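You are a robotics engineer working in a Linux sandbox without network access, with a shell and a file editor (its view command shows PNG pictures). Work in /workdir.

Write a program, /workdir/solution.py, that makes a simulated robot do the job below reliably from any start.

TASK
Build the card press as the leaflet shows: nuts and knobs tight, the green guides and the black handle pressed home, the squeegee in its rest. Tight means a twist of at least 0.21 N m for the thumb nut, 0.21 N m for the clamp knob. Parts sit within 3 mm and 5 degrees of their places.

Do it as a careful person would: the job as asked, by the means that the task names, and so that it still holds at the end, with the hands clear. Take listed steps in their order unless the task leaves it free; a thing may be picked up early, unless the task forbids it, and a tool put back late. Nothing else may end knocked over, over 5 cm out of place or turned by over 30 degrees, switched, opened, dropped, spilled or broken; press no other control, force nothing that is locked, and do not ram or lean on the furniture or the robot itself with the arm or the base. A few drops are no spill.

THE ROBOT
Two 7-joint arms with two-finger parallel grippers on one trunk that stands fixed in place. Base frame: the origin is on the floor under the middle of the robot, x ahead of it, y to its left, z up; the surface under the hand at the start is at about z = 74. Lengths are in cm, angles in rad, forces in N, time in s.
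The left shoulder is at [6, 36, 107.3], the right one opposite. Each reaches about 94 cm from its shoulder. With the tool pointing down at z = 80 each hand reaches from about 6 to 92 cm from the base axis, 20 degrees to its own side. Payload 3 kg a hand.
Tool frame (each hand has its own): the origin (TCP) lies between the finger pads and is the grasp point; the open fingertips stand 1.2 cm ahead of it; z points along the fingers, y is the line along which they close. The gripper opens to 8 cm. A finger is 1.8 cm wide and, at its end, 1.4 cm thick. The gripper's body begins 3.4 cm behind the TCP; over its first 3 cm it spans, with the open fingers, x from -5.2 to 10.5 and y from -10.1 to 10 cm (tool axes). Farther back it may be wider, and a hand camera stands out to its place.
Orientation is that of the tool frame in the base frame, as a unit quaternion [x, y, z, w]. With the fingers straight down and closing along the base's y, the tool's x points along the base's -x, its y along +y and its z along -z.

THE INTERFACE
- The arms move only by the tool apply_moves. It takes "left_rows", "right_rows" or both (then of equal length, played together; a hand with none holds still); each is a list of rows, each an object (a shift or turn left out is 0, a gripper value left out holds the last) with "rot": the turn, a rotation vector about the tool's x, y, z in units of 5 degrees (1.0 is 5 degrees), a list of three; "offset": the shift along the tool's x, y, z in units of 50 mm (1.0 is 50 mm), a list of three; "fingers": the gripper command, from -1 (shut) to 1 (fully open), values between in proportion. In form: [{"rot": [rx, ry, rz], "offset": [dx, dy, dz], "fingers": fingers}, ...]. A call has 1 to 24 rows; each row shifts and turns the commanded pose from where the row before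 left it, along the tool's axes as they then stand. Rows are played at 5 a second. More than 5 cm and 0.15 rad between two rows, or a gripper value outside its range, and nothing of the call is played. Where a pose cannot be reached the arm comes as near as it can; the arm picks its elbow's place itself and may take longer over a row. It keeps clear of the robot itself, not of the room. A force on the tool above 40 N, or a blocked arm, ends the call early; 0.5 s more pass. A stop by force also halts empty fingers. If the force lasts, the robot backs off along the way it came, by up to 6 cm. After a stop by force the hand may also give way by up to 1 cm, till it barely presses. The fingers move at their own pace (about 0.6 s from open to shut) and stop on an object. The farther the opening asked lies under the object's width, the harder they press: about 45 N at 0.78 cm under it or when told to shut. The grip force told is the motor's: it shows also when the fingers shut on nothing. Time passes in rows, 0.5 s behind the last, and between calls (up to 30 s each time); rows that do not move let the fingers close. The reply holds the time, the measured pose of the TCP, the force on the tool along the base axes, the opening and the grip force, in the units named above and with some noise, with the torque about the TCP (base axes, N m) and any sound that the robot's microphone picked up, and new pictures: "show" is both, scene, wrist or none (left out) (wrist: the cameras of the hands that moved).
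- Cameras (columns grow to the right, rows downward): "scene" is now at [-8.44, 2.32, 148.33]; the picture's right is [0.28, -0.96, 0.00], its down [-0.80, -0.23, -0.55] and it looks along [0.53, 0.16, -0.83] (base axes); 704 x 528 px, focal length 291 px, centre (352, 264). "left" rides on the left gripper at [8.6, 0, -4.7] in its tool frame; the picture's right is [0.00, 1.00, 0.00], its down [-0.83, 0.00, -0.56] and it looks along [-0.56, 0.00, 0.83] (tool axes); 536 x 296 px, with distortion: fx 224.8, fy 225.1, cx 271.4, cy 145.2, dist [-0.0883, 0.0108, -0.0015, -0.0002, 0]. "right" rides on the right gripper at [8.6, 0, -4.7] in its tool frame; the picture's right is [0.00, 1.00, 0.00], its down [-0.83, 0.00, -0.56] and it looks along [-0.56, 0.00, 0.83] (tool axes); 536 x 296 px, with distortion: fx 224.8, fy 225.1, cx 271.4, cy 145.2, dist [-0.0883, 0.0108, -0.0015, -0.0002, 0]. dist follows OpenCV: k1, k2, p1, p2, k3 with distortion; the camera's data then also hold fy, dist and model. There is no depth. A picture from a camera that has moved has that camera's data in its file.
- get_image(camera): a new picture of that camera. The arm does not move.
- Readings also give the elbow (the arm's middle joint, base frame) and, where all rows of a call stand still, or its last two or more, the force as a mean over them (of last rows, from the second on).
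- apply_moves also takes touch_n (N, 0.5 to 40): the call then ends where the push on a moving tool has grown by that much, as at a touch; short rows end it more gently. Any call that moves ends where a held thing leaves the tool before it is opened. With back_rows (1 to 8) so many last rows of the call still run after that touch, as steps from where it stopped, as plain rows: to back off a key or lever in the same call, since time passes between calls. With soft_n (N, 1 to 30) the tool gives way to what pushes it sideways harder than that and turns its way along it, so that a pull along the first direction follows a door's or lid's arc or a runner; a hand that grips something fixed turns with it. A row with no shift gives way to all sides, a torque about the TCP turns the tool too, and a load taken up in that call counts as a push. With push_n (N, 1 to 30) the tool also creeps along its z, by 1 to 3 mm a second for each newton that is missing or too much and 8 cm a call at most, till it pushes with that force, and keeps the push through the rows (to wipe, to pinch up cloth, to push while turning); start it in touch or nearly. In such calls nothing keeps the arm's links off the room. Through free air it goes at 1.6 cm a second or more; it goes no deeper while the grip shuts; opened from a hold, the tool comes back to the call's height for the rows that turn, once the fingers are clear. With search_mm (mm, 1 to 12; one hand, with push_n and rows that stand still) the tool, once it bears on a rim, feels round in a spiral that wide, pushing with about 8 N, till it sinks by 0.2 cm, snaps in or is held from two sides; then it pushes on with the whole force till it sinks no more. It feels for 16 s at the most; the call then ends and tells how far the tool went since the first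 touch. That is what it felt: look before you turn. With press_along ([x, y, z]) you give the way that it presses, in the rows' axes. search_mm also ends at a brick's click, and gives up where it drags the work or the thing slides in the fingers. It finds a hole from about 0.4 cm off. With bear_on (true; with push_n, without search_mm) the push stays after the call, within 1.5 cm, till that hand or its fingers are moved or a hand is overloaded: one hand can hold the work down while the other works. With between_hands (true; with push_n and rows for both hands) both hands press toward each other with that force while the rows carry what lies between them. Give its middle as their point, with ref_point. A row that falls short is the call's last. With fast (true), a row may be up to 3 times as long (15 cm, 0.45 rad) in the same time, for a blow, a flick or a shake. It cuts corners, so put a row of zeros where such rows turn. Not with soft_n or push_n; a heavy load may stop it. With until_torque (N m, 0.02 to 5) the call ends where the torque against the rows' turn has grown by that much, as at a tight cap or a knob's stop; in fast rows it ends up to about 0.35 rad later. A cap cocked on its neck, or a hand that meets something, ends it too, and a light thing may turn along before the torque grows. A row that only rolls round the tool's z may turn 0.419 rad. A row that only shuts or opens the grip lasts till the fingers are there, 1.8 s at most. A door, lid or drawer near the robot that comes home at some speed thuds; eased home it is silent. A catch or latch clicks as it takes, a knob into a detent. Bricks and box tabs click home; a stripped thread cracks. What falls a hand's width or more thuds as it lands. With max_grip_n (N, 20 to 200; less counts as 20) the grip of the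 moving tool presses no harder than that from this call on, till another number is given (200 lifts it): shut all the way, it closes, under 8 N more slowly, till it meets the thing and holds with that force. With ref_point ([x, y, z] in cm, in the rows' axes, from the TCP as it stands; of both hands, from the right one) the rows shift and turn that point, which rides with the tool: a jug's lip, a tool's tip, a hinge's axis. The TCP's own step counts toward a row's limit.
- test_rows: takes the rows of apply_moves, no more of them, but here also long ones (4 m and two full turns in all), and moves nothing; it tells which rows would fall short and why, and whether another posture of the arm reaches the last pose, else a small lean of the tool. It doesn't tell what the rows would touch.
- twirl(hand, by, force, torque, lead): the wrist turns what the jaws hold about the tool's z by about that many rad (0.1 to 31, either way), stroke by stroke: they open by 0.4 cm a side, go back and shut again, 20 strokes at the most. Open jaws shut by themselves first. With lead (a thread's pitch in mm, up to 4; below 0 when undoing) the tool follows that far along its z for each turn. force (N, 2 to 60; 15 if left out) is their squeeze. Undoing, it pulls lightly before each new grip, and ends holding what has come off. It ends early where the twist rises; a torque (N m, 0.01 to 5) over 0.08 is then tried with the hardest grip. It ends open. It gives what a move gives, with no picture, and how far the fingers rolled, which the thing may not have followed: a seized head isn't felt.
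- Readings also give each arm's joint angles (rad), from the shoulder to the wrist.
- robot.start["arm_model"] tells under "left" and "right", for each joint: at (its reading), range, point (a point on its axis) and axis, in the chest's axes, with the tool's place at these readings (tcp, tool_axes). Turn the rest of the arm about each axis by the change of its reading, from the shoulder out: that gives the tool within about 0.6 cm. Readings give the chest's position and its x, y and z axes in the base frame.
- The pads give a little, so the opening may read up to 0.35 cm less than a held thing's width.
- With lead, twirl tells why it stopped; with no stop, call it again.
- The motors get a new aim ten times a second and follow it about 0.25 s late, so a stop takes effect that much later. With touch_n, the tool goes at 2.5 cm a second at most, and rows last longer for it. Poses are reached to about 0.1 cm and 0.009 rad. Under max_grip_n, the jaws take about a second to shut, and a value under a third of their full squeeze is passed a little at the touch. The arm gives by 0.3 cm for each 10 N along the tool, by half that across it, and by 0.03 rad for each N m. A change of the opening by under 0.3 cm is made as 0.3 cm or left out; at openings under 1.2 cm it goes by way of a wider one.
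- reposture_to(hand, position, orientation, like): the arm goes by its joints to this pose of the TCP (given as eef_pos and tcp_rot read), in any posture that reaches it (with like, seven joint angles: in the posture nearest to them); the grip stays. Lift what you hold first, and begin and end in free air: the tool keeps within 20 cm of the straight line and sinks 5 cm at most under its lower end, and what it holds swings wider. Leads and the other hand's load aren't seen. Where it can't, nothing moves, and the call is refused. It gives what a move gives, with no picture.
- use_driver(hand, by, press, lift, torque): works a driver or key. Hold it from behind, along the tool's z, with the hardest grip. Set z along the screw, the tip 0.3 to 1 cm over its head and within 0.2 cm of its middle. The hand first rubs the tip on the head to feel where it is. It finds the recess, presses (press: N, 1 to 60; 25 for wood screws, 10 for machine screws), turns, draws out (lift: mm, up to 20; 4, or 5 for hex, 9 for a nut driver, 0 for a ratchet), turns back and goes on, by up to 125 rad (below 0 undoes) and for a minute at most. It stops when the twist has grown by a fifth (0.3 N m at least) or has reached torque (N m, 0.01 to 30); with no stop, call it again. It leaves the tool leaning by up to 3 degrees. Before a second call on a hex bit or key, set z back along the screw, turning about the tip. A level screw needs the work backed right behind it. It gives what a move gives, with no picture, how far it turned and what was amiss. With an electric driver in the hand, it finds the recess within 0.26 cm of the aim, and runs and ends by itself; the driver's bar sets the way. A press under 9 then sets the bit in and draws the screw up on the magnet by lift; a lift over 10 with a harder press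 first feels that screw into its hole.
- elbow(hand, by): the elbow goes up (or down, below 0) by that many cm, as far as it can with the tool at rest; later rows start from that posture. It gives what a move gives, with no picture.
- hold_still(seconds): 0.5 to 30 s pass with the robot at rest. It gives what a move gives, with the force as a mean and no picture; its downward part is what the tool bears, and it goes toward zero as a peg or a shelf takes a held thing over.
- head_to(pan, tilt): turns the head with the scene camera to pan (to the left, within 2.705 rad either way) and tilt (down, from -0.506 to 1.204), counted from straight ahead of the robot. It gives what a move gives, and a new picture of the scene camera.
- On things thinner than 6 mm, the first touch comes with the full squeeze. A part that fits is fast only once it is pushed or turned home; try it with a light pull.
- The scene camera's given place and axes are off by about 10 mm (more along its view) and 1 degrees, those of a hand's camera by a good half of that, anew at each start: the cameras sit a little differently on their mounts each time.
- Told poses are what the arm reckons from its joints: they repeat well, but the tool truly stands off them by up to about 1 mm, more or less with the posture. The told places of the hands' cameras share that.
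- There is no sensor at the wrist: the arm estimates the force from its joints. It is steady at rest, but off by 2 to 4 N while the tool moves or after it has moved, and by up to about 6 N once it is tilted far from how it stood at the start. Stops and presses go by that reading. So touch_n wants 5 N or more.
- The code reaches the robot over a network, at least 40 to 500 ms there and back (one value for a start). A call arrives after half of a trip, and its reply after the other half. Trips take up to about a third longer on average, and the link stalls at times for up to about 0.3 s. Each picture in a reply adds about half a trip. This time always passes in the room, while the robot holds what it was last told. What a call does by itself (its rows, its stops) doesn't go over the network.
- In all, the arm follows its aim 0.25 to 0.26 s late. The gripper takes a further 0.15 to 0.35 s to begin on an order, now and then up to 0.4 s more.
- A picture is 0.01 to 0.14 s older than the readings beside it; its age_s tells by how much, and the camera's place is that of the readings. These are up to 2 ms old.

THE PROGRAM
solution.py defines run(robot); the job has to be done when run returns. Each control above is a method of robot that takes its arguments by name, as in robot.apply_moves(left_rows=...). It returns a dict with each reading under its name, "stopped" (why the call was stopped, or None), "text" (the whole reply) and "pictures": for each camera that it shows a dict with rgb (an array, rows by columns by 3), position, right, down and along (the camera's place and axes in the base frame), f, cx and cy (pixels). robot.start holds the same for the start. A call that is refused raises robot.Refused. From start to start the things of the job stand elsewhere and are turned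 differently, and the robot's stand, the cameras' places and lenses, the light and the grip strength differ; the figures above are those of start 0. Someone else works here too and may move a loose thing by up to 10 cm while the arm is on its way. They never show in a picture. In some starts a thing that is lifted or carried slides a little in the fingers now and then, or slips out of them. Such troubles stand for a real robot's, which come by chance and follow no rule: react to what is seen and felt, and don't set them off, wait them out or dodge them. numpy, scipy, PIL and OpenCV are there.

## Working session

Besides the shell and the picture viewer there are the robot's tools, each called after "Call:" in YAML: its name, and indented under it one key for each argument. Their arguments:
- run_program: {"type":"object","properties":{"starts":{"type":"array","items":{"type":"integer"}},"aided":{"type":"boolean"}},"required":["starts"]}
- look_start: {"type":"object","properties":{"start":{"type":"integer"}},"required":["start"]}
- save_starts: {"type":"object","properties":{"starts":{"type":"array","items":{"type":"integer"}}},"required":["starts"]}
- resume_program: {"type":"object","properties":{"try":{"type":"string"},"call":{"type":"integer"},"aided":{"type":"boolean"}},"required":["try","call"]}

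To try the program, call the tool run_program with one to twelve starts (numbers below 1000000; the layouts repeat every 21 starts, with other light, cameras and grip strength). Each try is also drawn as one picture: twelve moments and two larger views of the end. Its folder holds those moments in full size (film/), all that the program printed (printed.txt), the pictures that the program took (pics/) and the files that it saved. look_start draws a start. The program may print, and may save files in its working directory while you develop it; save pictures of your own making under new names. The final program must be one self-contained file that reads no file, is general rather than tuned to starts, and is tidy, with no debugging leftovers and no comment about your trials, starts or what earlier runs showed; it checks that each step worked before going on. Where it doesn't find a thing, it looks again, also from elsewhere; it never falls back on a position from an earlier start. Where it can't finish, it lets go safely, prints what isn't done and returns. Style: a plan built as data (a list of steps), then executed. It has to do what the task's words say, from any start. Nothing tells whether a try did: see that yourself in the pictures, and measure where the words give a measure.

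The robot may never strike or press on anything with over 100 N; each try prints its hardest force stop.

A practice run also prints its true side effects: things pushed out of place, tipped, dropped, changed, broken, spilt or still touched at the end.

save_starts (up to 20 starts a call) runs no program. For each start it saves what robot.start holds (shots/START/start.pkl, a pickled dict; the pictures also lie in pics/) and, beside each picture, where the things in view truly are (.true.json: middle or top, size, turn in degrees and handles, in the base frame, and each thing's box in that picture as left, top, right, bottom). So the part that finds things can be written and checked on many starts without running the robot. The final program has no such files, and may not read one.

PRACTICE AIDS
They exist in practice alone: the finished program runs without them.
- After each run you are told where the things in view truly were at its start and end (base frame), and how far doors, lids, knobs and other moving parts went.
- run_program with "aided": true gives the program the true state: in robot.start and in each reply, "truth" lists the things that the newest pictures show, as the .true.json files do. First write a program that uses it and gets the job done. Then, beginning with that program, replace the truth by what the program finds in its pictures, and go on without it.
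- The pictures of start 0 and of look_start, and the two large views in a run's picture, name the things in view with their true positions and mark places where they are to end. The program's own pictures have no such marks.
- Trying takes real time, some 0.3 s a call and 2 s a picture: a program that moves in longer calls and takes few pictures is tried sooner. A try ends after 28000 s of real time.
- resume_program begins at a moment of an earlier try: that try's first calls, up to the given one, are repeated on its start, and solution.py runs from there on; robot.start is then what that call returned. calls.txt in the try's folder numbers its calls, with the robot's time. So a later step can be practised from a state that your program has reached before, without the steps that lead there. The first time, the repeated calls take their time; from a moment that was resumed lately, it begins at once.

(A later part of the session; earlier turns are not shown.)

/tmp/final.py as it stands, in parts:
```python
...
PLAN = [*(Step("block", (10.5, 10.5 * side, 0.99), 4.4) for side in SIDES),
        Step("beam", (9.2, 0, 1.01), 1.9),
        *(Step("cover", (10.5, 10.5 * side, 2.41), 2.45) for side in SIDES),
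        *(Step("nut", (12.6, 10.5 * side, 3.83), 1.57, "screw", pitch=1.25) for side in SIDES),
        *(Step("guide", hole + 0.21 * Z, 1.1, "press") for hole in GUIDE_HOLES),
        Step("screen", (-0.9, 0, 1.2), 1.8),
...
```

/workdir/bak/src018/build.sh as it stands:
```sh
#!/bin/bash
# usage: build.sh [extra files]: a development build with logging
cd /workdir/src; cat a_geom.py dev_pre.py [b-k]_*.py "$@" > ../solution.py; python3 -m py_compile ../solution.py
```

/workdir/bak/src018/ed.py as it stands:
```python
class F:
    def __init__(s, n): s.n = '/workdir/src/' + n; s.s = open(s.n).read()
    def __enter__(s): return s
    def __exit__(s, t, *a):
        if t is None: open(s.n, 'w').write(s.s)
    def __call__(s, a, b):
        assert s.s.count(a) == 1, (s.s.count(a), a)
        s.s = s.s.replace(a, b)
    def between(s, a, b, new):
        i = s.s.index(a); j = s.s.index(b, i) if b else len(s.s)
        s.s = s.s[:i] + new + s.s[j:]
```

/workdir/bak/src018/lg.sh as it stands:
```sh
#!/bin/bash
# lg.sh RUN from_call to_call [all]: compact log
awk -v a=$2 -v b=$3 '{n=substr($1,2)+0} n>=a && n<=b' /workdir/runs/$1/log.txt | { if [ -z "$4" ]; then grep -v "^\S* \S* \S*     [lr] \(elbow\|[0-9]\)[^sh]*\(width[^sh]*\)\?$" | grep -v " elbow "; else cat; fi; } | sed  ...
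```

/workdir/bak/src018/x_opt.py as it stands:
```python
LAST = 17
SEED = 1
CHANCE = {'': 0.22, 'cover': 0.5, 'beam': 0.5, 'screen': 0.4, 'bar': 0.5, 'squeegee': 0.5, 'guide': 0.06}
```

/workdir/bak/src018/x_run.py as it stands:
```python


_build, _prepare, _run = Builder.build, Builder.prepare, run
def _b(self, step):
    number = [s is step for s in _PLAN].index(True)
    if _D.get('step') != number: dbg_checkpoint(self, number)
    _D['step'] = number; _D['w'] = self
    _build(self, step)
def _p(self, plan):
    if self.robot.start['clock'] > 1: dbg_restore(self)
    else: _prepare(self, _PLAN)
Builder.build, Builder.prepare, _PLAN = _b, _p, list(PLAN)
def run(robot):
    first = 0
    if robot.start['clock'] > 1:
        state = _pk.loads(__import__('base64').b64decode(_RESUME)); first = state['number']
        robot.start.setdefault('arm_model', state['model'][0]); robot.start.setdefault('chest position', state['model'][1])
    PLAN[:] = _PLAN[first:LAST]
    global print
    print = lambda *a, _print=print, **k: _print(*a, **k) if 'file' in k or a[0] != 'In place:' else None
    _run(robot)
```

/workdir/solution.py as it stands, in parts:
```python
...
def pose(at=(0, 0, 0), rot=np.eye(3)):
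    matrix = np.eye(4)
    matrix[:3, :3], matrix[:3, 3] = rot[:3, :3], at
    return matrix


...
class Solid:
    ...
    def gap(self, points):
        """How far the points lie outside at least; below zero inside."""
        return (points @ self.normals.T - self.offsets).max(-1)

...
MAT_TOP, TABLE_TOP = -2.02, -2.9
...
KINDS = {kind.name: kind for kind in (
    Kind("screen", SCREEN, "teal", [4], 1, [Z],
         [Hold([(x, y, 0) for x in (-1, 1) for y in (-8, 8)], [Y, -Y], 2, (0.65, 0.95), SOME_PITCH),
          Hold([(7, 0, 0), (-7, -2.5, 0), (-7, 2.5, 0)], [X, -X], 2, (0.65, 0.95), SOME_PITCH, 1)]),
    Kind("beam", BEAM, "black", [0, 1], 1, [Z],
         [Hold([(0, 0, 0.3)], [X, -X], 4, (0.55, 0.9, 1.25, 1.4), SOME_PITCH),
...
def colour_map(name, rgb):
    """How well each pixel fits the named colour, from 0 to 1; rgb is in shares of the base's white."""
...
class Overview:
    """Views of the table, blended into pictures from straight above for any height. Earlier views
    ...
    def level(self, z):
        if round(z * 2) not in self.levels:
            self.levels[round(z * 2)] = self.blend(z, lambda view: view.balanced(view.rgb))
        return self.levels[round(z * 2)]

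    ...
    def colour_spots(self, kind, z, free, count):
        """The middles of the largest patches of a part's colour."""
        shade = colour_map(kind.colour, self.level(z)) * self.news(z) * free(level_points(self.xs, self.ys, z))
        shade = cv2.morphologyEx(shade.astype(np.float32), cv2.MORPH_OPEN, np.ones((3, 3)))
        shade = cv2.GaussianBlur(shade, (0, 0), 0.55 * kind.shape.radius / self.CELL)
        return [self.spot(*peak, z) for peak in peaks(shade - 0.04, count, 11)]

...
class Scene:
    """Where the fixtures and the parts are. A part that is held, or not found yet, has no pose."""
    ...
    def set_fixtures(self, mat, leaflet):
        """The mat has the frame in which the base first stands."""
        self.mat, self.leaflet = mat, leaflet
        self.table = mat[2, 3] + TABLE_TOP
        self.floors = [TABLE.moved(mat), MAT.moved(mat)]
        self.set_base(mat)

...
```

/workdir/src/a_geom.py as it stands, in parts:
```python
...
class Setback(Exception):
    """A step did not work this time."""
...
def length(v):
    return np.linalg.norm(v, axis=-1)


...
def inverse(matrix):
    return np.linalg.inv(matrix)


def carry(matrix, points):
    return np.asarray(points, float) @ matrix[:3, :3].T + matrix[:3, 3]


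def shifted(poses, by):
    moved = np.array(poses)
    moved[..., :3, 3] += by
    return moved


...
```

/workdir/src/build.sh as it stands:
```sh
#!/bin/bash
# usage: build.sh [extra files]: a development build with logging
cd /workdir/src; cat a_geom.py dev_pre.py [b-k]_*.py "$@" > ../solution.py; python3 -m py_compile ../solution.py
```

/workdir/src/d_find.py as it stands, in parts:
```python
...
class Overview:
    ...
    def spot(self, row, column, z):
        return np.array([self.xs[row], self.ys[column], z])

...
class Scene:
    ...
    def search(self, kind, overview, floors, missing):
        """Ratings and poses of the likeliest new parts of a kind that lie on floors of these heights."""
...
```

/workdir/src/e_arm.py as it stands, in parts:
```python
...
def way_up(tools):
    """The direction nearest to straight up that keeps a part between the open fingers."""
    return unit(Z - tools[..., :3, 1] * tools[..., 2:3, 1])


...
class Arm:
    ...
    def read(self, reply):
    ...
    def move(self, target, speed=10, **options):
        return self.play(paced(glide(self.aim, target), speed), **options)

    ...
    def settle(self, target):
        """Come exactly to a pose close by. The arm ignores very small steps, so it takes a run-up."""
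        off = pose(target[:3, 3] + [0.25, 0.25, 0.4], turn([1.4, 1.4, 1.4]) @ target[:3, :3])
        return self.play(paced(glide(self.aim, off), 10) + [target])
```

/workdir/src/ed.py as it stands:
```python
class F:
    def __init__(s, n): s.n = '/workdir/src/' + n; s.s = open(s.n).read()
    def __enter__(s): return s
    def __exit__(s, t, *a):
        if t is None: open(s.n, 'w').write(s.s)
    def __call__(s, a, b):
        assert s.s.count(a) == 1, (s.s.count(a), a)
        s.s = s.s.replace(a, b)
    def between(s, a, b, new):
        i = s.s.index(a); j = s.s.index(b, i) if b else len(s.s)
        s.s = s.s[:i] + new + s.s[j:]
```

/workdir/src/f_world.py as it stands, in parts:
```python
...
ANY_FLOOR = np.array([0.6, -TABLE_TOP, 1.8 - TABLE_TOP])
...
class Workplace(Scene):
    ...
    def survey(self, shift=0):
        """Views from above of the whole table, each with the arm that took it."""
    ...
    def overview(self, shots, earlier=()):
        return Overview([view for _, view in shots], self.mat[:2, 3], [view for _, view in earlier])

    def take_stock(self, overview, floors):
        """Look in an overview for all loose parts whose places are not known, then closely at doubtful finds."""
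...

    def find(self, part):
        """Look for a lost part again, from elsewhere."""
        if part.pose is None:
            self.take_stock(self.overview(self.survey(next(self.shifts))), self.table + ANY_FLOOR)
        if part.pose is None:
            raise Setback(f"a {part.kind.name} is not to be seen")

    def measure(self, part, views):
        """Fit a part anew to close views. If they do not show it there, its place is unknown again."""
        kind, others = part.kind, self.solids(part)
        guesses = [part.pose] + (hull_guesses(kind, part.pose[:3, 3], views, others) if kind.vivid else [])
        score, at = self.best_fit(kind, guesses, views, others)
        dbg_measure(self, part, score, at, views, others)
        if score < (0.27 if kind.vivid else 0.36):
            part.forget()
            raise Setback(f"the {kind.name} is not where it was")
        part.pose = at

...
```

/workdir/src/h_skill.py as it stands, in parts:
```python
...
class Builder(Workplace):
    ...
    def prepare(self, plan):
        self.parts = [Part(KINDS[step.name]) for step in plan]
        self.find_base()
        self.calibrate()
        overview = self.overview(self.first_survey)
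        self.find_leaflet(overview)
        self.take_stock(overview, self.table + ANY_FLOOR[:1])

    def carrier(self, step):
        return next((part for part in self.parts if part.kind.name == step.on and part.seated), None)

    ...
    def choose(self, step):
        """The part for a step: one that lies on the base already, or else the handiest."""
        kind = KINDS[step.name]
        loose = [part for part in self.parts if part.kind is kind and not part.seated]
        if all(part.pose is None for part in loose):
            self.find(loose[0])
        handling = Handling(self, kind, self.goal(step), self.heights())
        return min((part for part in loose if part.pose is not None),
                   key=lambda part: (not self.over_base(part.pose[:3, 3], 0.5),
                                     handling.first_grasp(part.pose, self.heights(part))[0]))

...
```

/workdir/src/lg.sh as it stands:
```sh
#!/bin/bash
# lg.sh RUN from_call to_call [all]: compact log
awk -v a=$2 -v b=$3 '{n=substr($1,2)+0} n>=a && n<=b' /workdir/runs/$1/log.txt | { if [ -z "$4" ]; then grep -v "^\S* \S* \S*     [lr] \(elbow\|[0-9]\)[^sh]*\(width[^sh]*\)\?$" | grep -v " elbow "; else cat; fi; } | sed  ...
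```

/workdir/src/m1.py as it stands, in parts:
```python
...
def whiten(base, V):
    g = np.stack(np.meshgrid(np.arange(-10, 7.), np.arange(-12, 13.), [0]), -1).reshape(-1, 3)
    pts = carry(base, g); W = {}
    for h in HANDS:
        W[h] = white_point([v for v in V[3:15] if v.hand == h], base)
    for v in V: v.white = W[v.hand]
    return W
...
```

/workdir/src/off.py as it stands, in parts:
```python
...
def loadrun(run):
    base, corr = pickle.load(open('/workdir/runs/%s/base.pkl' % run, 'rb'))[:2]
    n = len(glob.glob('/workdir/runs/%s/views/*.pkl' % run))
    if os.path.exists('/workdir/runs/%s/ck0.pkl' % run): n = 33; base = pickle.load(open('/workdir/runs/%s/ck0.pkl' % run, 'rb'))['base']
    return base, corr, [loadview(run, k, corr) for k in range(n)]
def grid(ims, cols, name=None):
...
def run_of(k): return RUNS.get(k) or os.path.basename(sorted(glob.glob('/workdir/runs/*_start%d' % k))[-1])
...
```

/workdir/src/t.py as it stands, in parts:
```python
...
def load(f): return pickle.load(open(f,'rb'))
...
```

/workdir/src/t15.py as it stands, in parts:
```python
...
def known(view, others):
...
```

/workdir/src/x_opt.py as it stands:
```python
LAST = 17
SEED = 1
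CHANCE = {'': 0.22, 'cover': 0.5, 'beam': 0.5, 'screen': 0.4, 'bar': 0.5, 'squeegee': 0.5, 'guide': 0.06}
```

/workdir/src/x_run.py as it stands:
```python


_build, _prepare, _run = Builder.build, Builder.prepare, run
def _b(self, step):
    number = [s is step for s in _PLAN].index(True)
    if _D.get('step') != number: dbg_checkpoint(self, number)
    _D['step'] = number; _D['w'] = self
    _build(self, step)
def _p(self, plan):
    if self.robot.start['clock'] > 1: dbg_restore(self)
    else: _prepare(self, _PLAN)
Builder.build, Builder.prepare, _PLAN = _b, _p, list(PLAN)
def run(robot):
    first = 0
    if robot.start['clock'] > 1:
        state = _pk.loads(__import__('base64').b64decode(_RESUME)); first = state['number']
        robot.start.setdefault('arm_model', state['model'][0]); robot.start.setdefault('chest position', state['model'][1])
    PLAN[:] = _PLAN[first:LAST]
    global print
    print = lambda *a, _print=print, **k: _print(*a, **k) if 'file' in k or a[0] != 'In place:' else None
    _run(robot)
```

View /workdir/v/a.png

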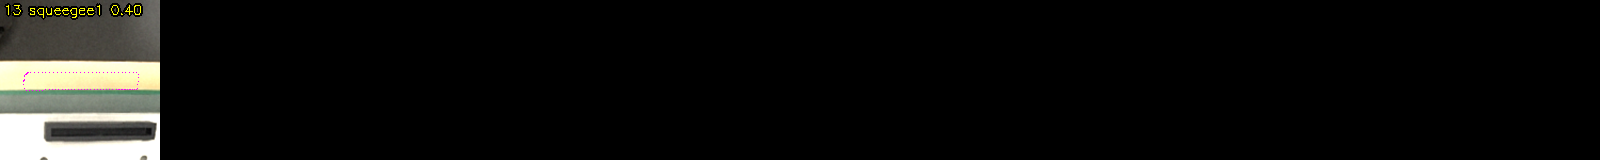

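```bash
cd /workdir/src; export OMP_NUM_THREADS=1 OPENBLAS_NUM_THREADS=1; grep -h "found nut" ../runs/020_start27/log.txt | cut -c1-200; cat > t22.py <<'E'
from m1 import *
import solution; solution.dbg = lambda *a: 0
base, corr, V = loadrun(run_of(27)); whiten(base, V); views = V[-18:]
S = Scene(); S.set_fixtures(base, base @ pose([22, 0, TABLE_TOP])); ov = Overview(views, S.mat[:2, 3]); kind = KINDS['nut']
print(ov.colour_spots(kind, S.table + 1.6, lambda s: S.fixtures[-1].gap(s) > .5, 7))
L = ov.level(S.table + 1.6)
grid([L.clip(0)[::-1, ::-1] ** .8 * 220, colour_map('yellow', L)[::-1, ::-1] * 255], 2, 'a')
E
GAIN=1.55 python3 t22.py; W=260 ./lg.sh 020_start26 113 118 all; W=260 ./lg.sh 020_start26 161 164 all;  W=260 ./lg.sh 020_start26 207 211 all
```

```text
[65 101 337] found nut 2 0.81 [42.64 -6.13 75.91] tilt 0.0/-30 yaw 69.2; 0.31 [25.96 -4.92 75.37] tilt 97.4/-60 yaw 90.2;
[array([42.72, -6.03, 75.6 ])]
113 l 1 v48 [44.45 53.98 91.31] e [-0.01 0.01 0.13] [-0.1 0.1 0.1] F [-1. 1. 2.] w 7.99 0 J6/-6/-32
113 measure beam 0.42 [0.67 0.16] [42.52 51.99 75.84] tilt 0.0/-106 yaw -0.1 moved [-0.04 0.04 0.08] mid [41.42 51.99 77.04]
113 plan beam [42.52 51.99 75.84] tilt 0.0/-106 yaw -0.1 -> left cost 0.4 direct 0.0 grasp [0. 0. 0.85] off 0 w 4.0 tooltilt 0 yaw -90
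114 l 9 {'width': 5.4} [42.6 51.97 79.89] e [ 0.08 -0.02 -0. ] [0.2 0. 0.2] F [0. 1. 0.] w 5.37 0 J8/15/-26
115 l 1 v49 [42.59 51.98 79.92] e [ 0.07 -0.01 0.03] [ 0.1 0. -0. ] F [0. 1. 0.] w 5.37 0 J8/14/-26
115 measure beam 0.38 [0.66 0.14 0.32] [42.56 51.97 75.8 ] tilt 0.0/-172 yaw -0.1 moved [ 0.05 -0.02 -0.04] mid [41.46 51.97 77. ]
115 follow [ 0.05 -0.02 -0.04 -0. -0. -0.06]
116 l 2 [42.59 51.99 79.23] e [0.03 0.02 0.08] [ 0.1 -0.2 -0. ] F [-0. 2. 1.] w 5.37 0 J6/16/-23
117 l 6 {'touch_n': 8} [42.59 51.97 76.98] e [ 0.03 -0. 0.33] [ 0.1 0.1 -0. ] F [0. 1. 1.] w 5.37 0 J1/20/-17 stop6: touch
117 SETBACK the fingers met something on the way to the beam
118 l 3 [42.56 52.04 80. ] e [-0.03 0.07 0.02] [-0. -0.3 -0. ] F [1. 1. 2.] w 5.37 0 J7/14/-25
161 l 1 v70 [42.59 51.96 79.86] e [ 0.03 -0.02 0. ] [ 0.1 -0. -0. ] F [0. 2. 1.] w 5.37 0 J-4/13/-16
161 measure beam 0.64 [0.63 0.56 0.57] [42.58 52. 75.8 ] tilt 0.0/-42 yaw -0.0 moved [ 0.02 0.02 -0. ] mid [41.48 52. 77. ]
161 follow [ 0.02 0.02 -0. 0. 0. -0.01]
162 l 2 [42.65 51.95 79.15] e [ 0.07 -0.05 -0. ] [ 0.2 -0. -0.1] F [2. 2. 1.] w 5.37 0 J-5/15/-14
163 l 6 {'touch_n': 8} [42.56 52.02 76.98] e [-0.02 0.02 0.33] [ 0.1 0.1 -0.1] F [0. 1. 1.] w 5.37 0 J-9/19/-10 
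163 SETBACK the fingers met something on the way to the beam
164 l 3 [42.57 51.93 79.89] e [ 0.01 -0.09 -0.09] [ 0.1 -0.1 -0. ] F [-1. 2. 1.] w 5.37 0 J-4/13/-16 
207 l 1 v91 [42.59 52.23 80.59] e [0.05 0.04 0.05] [-0.2 -0. 0. ] F [2. 1. 1.] w 5.37 0 J27/19/-47 
207 measure beam 0.38 [0.65 0.09 0.38] [42.59 51.95 75.77] tilt 0.0/121 yaw -0.1 moved [ 0.05 -0.02 -0.04] mid [41.49 51.95 76.97]
207 follow [ 0.05 -0.02 -0.04 -0. -0. -0.07]
208 l 2 [42.58 52.21 79.82] e [-0.01 0.04 0.02] [ 0.2 -0.1 -0.1] F [ 2. 3. -0.] w 5.37 0 J25/20/-45 
209 l 6 {'touch_n': 8} [42.59 52.15 77.3 ] e [ 0. -0.02 0. ] [ 0.2 -0.1 0.1] F [1. 0. 0.] w 5.37 0 J21/25/-39 
210 l 1 {'max_grip_n': 200, 'width': 0} [42.59 52.15 77.3 ] e [ 0. -0.02 0. ] [ 0.2 -0.1 0.1] F [1. 0. 0.] w 3.98 24 J21/25/-39 
211 l 3 [42.59 52.13 80.29] e [ 0. -0.04 -0.01] [ 0.2 -0.1 0.1] F [ 1. 2. -6.] w 3.98 24 J25/19/-45 
```

View /workdir/v/a.png

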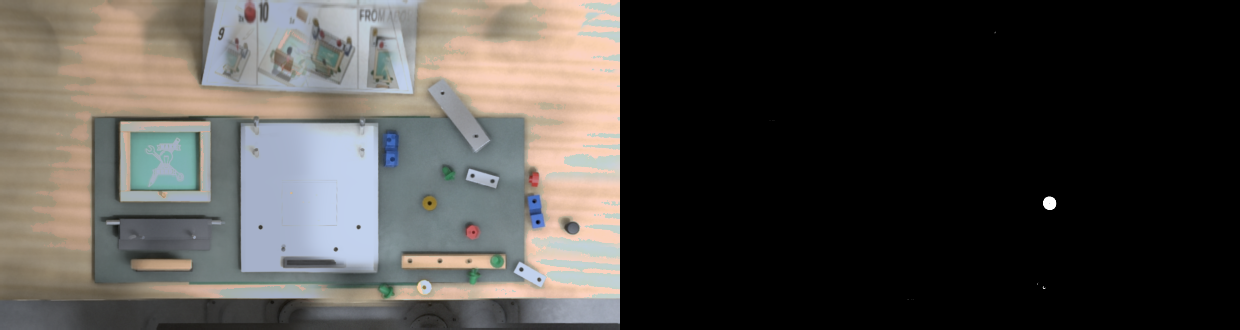

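```bash
cd /workdir/src; export OMP_NUM_THREADS=1 OPENBLAS_NUM_THREADS=1; python3 - <<'E'
from ed import F
with F('f_world.py') as r:
    r.between('''    def find(self, part):''', '''    def measure(self''', '''    def look_again(self, parts):
        """Survey the table from elsewhere if any of these parts is missing. Tells whether all are known."""
        if any(part.pose is None for part in parts):
            self.take_stock(self.overview(self.survey(next(self.shifts))), self.table + ANY_FLOOR)
        return all(part.pose is not None for part in parts)

''')
with F('h_skill.py') as r:
    r('''        self.take_stock(overview, self.table + ANY_FLOOR[:1])
''', '''        self.take_stock(overview, self.table + ANY_FLOOR[:1])
        for _ in range(2):
            self.look_again(self.parts)
''')
    r('''        if all(part.pose is None for part in loose):
            self.find(loose[0])
''', '''        if all(part.pose is None for part in loose) and not self.look_again(loose[:1]):
            raise Setback(f"a {kind.name} is not to be seen")
''')
E
sed -n '/def look_again/,/def look_around/p' f_world.py | head -12; ./build.sh x_run.py x_opt.py; python3 tr.py 020 | cut -c1-200; ./sb.sh 020 | grep -v start26 | cut -c1-200 | head -50
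```

```text
    def look_again(self, parts):
        """Survey the table from elsewhere if any of these parts is missing. Tells whether all are known."""
        if any(part.pose is None for part in parts):
            self.take_stock(self.overview(self.survey(next(self.shifts))), self.table + ANY_FLOOR)
        return all(part.pose is not None for part in parts)

    def measure(self, part, views):
        """Fit a part anew to close views. If they do not show it there, its place is unknown again."""
        kind, others = part.kind, self.solids(part)
        guesses = [part.pose] + (hull_guesses(kind, part.pose[:3, 3], views, others) if kind.vivid else [])
        score, at = self.best_fit(kind, guesses, views, others)
        dbg_measure(self, part, score, at, views, others)
block      18 mean [ 0.01 -0.01  0.01] sd [0.07 0.05 0.  ] worst [0.14 0.14 0.13 0.1  0.1  0.1 ]
cover      18 mean [ 0.01  0.01 -0.01] sd [0.07 0.06 0.  ] worst [0.13 0.1  0.1  0.1  0.1  0.1 ]
beam        9 mean [ 0.02 -0.1  -0.01] sd [0.05 0.06 0.  ] worst [0.23 0.14 0.14 0.14 0.1  0.1 ]
screen      9 mean [ 0.01 -0.03  0.02] sd [0.07 0.08 0.  ] worst [0.2  0.17 0.1  0.1  0.07 0.07]
bar         9 mean [-0.   -0.1  -0.02] sd [0.06 0.06 0.  ] worst [0.23 0.18 0.14 0.12 0.1  0.1 ]
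nut        18 mean [ 0.   -0.    0.02] sd [0.02 0.02 0.  ] worst [0.04 0.04 0.04 0.04 0.04 0.04]
knob       18 mean [-0.04 -0.1   0.02] sd [0.05 0.06 0.  ] worst [0.24 0.23 0.17 0.15 0.13 0.12]
guide      36 mean [-0.    0.   -0.06] sd [0.02 0.02 0.  ] worst [0.07 0.06 0.04 0.04 0.03 0.03]
squeegee    9 mean [-0.03  0.08 -0.01] sd [0.06 0.05 0.  ] worst [0.18 0.15 0.14 0.11 0.1  0.1 ]
base est    9 mean [-0.   -0.03 -0.  ] sd [0.05 0.06 0.15] worst [0.13 0.1  0.1  0.07 0.07 0.07]
base        9 mean [-0.1  -0.02 -0.11] sd [0.05 0.02 0.11] worst [0.2  0.16 0.11 0.11 0.1  0.1 ]
== 020_start21
473 # 12 bar|498 bar does not sit in its place|
== 020_start22
89 # 1 block|101 DROP
496 # 11 screen|508 screen is not in the fingers|
== 020_start23
451 # 12 bar|476 bar does not sit in its place
567 # 14 knob|571 knob is not where it was|
== 020_start24
87 # 1 block|92 block is not where it was|
109 # 2 beam|2x 117 fingers met something on the way to the beam
223 # 3 cover|245 cover is not where it was
307 # 4 cover|328 cover is not where it was|425 SETBACK a cover is not to be seen|511 cover is not where it was|7x 616 SETBACK a cover is not to be seen|
== 020_start28
354 # 10 guide|2x 366 fingers met something on the way to the guide
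658 # 16 squeegee|671 squeegee is not in the fingers|
== 020_start29
218 # 6 nut|248 nut is not in the fingers|
```

```bash
cd /workdir/src; for r in 21 23 24 25 28 29; do awk '/=== STEP 2 /,/=== STEP 3 /' ../runs/020_start$r/log.txt | grep -E "grip beam|inserted|searched|miss beam|track|plan beam" | sed -e 's/^\[[^]]*\] *//' -e 's/plan beam.*-> \([a-z]*\).*tooltilt/plan \1/' -e 's/  */ /g' | tail -n +3 | tr '\n' '|' | cut -c1-620; echo; done; W=220 ./lg.sh 020_start28 360 367; W=220 ./lg.sh 020_start28 405 420 | grep -v track
```

```text
plan left 0 yaw -90|plan left 0 yaw -90|grip beam [0.62 0.67 0.68] [0.06 0.01 1.69] change [ 0.03 -0.01 0. ] [0.3 0.1 0.1]|grip beam [0.71 0.76 0.75] [0.05 0.02 1.7 ] change [-0.01 0.01 0.01] [ 0. -0.5 -0.1]|track [0.83 0.84] [ 0.01 -0.14 0. -0. 0. -0.02]|inserted [ 0.03 0.01 1.01 -0.23 0.13 -0.02]|searched [-0.06 0.44 -0.09 3.25 0.53 0.25]|track [0.74 0.75] [ 0. 0.14 -0. -0. 0. 0.17]|miss beam [-0.02 -0.17 -0.1 0. -0. -0.06] [56.6, 22.8, 79.1]|

plan left 0 yaw -90|plan left 0 yaw -90|grip beam [0.63 0.64 0.65] [-0.04 0.05 1.5 ] change [-0.02 0.02 0. ] [ 0.1 -0.2 -0. ]|grip beam [0.63 0.74 0.74] [-0.03 0.07 1.5 ] change [0.01 0.02 0.01] [ 0.3 -0.4 -0.2]|track [0.89 0.89] [-0.01 0.02 0. 0. -0. -0.01]|inserted [-0.01 -0.06 -0. -0.09 0.09 0.12]|track [0.81 0.81] [ 0.02 0.01 -0. 0. -0. 0. ]|miss beam [-0.12 0.11 -0.02 0.1 -0.8 -0.08] [51.5, 13.1, 79.1]|

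plan left 0 yaw -90|plan left 0 yaw -90|grip beam [0.62 0.67 0.67] [0.05 0.03 1.49] change [-0.03 0.08 -0. ] [ 0.2 0.2 -0. ]|grip beam [0.74 0.74 0.74] [0.01 0.03 1.49] change [-0.04 -0. 0. ] [-0.1 -0.4 -0.1]|track [0.85 0.85] [ 0.01 -0.1 0. -0. 0. -0.13]|inserted [0.05 0.06 0. 0.12 0.23 0.23]|track [0.83 0.83] [ 0.02 0.1 -0.01 0. 0. 0.17]|miss beam [-0.08 -0.04 -0.07 0. -0. 0.17] [56.6, 13.0, 79.1]|

plan left 0 yaw 94|plan left 0 yaw 93|grip beam [0.71 0.74 0.75] [ 0.08 -0.02 1.56] change [ 0.08 -0.04 -0.01] [ 0.1 0.3 -0.1]|grip beam [0.77 0.78 0.77] [ 0.06 -0.02 1.56] change [-0.01 -0. -0. ] [ 0.1 -0.1 -0. ]|track [0.92 0.92] [ 0. -0. 0.01 0. -0. -0.02]|inserted [ 0.02 0. -0. 0.26 -0.2 0.33]|track [0.82 0.82] [ 0.07 -0.02 0. -0. 0. 0.02]|miss beam [-0.1 -0.01 -0.1 0. -0. -0.14] [66.5, 23.0, 79.1]|

plan left 0 yaw -90|plan left 0 yaw -90|grip beam [0.43 0.63 0.64] [-0. 0.02 1.89] change [-0.01 0.04 0.24] [0.3 0.4 0.2]|grip beam [0.72 0.72 0.73] [0.02 0.03 1.9 ] change [0.02 0.01 0.01] [ 0.2 -0.3 -0.1]|track [0.89 0.88] [ 0.02 0.02 0.01 0. -0. -0.05]|inserted [ 0.07 -0. 0.02 -0.14 -0.29 0.19]|track [0.77 0.77] [ 0.02 -0.01 0. -0. 0. -0.06]|miss beam [ 0.01 0. -0.1 0. -0. 0.24] [56.7, 23.0, 79.1]|

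plan left 0 yaw 81|plan left 0 yaw 81|grip beam [0.7 0.72 0.72] [-0.06 -0.02 1.7 ] change [-0.08 0.02 0.01] [-0.1 -0.1 0. ]|grip beam [0.73 0.75 0.74] [-0.07 -0. 1.71] change [-0.02 0.02 0.01] [ 0. -0.1 -0.1]|track [0.86 0.86] [-0.03 -0.03 -0.01 -0. 0. 0.04]|inserted [-0.02 -0. 0. -0.07 0.09 -0.15]|track [0.78 0.78] [ 0.02 0.01 0. -0. -0. 0.11]|miss beam [-0.07 0.05 0.03 0. -0. -0.34] [76.6, 23.1, 79.1]|

362 measure guide 0.66 [0.54 0.67] [32.33 3.47 76.11] tilt 114.0/-71 yaw 109.2 moved [-0.38 -0.11 -0.02] mid [32.44 3.17 75.97]
362 plan guide [32.33 3.47 76.11] tilt 114.0/-71 yaw 109.2 -> left cost 29.4 direct inf grasp [ 0.91 0. -0.16] off 100 w 2.6 tooltilt 32 yaw 104
364 measure guide 0.58 [0.51 0.59 0.52] [32.31 3.47 76.13] tilt 114.0/-71 yaw 142.4 moved [-0.03 -0. 0.02] mid [32.41 3.17 75.99]
364 follow [-0.02 -0.03 -0.01 0.16 0. 0. ]
366 l 6 {'touch_n': 8} [31.91 3.17 76.88] e [-0.02 0.01 -0.03] [-0.1 0.2 0.3] F [ 1. -1. -0.] w 4.01 0 J34/25/23 stop6: touch
366 SETBACK the fingers met something on the way to the guide
406 plan guide [32.31 3.47 76.13] tilt 114.0/-71 yaw 109.2 -> left cost 32.3 direct inf grasp [-0.91 0. 0.16] off 80 w 2.6 tooltilt 45 yaw -65
406 miss guide [-10.62 -9.65 -0.96 107.74 37.25 0. ] [38.7, 17.5, 77.4]
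406 plan guide [32.31 3.47 76.13] tilt 114.0/-71 yaw 109.2 -> left cost 32.3 direct inf grasp [-0.91 0. 0.16] off 80 w 2.6 tooltilt 45 yaw -65
411 measure guide 0.67 [0.64 0.61] [32.37 3.47 76.15] tilt 114.0/-71 yaw 109.2 moved [ 0.06 -0. 0.02] mid [32.47 3.17 76. ]
411 plan guide [32.37 3.47 76.15] tilt 114.0/-71 yaw 109.2 -> left cost 32.3 direct inf grasp [-0.91 0. 0.16] off 80 w 2.6 tooltilt 45 yaw -65
413 measure guide 0.62 [0.62 0.61 0.49] [32.36 3.46 76.13] tilt 114.0/-71 yaw 108.9 moved [-0.01 -0.01 -0.02] mid [32.46 3.15 75.99]
413 follow [ 0.01 -0.01 0.01 0.26 0. 0. ]
415 l 6 {'touch_n': 8} [32.08 2.93 76.76] e [-0. 0.06 -0.02] [-0. -0.1 -0.1] F [ 0. -1. -1.] w 3.31 0 J60/30/3 stop6: touch
415 SETBACK the fingers met something on the way to the guide
```

```bash
cd /workdir/src; export OMP_NUM_THREADS=1 OPENBLAS_NUM_THREADS=1; python3 - <<'E'
from ed import F
with F('h_skill.py') as r:
    r('''        if not (arm.settle(shifted(tool, 2.5 * way_up(tool))) and arm.move(tool, 2.5, touch_n=8)):
''', '''        freely = arm.settle(shifted(tool, 2.5 * way_up(tool))) and arm.move(tool, 2.5, touch_n=8)
        if not freely and length((arm.pose - tool)[:3, 3]) > 0.15:
''')
E
cat > t23.py <<'E'
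from off import *
A = []
for run in sorted(r for a in sys.argv[1:] for r in glob.glob('/workdir/runs/%s_*' % a)):
    if not os.path.exists(run + '/ck16.pkl'): continue
    cks = [pickle.load(open('%s/ck%d.pkl' % (run, k), 'rb')) for k in range(17)]; row = []
    for ck in cks[3:]:
        for n in range(ck['n'] - 1, ck['n'] - 6, -1):
            t = [t for t in pickle.load(open('%s/views/%03d.pkl' % (run, n), 'rb'))['truth'] or [] if 'beam' in t['name']]
            if t: break
        row.append(carry(inverse(ck['base']), t[0]['centre'])[:2] - [8.1, 0] if t else [np.nan] * 2)
    A.append(row)
A = np.array(A)
print('after', [s.name[:5] for s in PLAN[2:16]]); print('x', np.nanmean(A[..., 0], 0)); print('y', np.nanmean(A[..., 1], 0)); print('sd', np.nanstd(A[..., 1], 0)); print(np.sort(A[:, 0, 1])); print(np.sort(A[:, -1, 1]))
E
python3 t23.py 017 018 020
```

```text
after ['beam', 'cover', 'cover', 'nut', 'nut', 'guide', 'guide', 'guide', 'guide', 'scree', 'bar', 'knob', 'knob', 'handl']
x [ 0.01  0.01  0.01  0.03  0.02  0.    0.02  0.02  0.03  0.03  0.01 -0.    0.01  0.03]
y [-0.01 -0.01  0.01  0.02  0.01  0.02  0.01  0.03  0.01  0.02  0.03 -0.05 -0.08 -0.03]
sd [0.12 0.13 0.13 0.11 0.12 0.11 0.1  0.1  0.1  0.11 0.12 0.09 0.07 0.11]
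[-0.28 -0.19 -0.17 -0.12 -0.12 -0.12 -0.1  -0.1  -0.08 -0.07 -0.04 -0.02 -0.01 -0.    0.01  0.02  0.06  0.06  0.08  0.09  0.09  0.1   0.1   0.12  0.14  0.16  0.22]
[-0.36 -0.16 -0.14 -0.12 -0.12 -0.12 -0.09 -0.08 -0.07 -0.07 -0.06 -0.06 -0.04 -0.03 -0.02 -0.01 -0.01 -0.   -0.    0.02  0.02  0.03  0.03  0.06  0.08  0.16  0.27]
```

```bash
cd /workdir/src; export OMP_NUM_THREADS=1 OPENBLAS_NUM_THREADS=1; cat > t24.py <<'E'
from off import *
A = []
for run in sorted(r for a in sys.argv[1:] for r in glob.glob('/workdir/runs/%s_*' % a)):
    if not os.path.exists(run + '/ck16.pkl'): continue
    log = open(run + '/log.txt').read(); cks = {k: pickle.load(open('%s/ck%d.pkl' % (run, k), 'rb')) for k in (13, 14, 15, 16)}; row = []
    def beam(ck):
        for n in range(ck['n'] - 1, ck['n'] - 6, -1):
            t = [t for t in pickle.load(open('%s/views/%03d.pkl' % (run, n), 'rb'))['truth'] or [] if 'beam' in t['name']]
            if t: return carry(inverse(ck['base']), t[0]['centre'])[1]
        return np.nan
    row = [beam(cks[13])]; hands = ''
    for k in (13, 14):
        part = log.split('=== STEP %d ' % k)[1].split('=== STEP')[0].split('\n')
        i = [n for n, l in enumerate(part) if ' twirl ' in l]; j = [n for n, l in enumerate(part) if "'touch_n': 9" in l]
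        for n in (j[-1], i[-1]):
            p = np.array(re.search(r"\}\s+\[([^]]*)\]", part[n])[1].split(), float); row.append(carry(inverse(cks[k + 1]['base']), p)[1] - PLAN[k].spot[1])
        hands += part[i[-1]].split(']')[1].split()[0]
        row.append(beam(cks[k + 1]))
    A.append(row); print(os.path.basename(run), hands, np.array(row)) if len(A) % 3 == 0 else 0
A = np.array(A); print('beam0 ins1 hand1 beam1 ins2 hand2 beam2'); print(np.nanmean(A, 0), np.nanstd(A, 0)); print(np.corrcoef(A.T)[-1], np.corrcoef(A.T)[3])
E
python3 t24.py 017 018 020; W=330 ./lg.sh 020_start25 485 500 all | grep -B3 -A3 twirl | head -12
```

```text
017_start11 ll [ 0.13  0.06 -0.12 -0.13  0.23 -0.16 -0.04]
017_start16 ll [ 0.11  0.02  0.11  0.12  0.13 -0.03  0.04]
017_start20 ll [ 0.25 -0.02  0.08  0.18  0.1   0.   -0.06]
018_start17 ll [-0.05 -0.05 -0.07  0.01  0.04 -0.06  0.07]
018_start5 ll [ 0.05 -0.05 -0.07 -0.05 -0.15 -0.09 -0.03]
018_start8 ll [ 0.1   0.1   0.01  0.01  0.01 -0.06 -0.07]
020_start23 rr [ 0.21  0.12 -0.1  -0.1  -0.15 -0.16 -0.14]
020_start27 ll [ 0.   -0.05 -0.02 -0.04 -0.11 -0.08 -0.12]
020_start30 ll [ 0.05  0.08  0.02 -0.01  0.12 -0.15 -0.14]
beam0 ins1 hand1 beam1 ins2 hand2 beam2
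[ 0.03 -0.03 -0.05 -0.05 -0.03 -0.09 -0.08] [0.12 0.1  0.08 0.09 0.12 0.07 0.07]
[0.43 0.3  0.43 0.47 0.34 0.7  1.  ] [0.57 0.42 0.85 1.   0.55 0.45 0.47]
```

```bash
cd /workdir/src; ./build.sh x_run.py x_opt.py; mkdir -p ../bak/src021 && cp *.py *.sh ../bak/src021/
```

```text
(no output)
```

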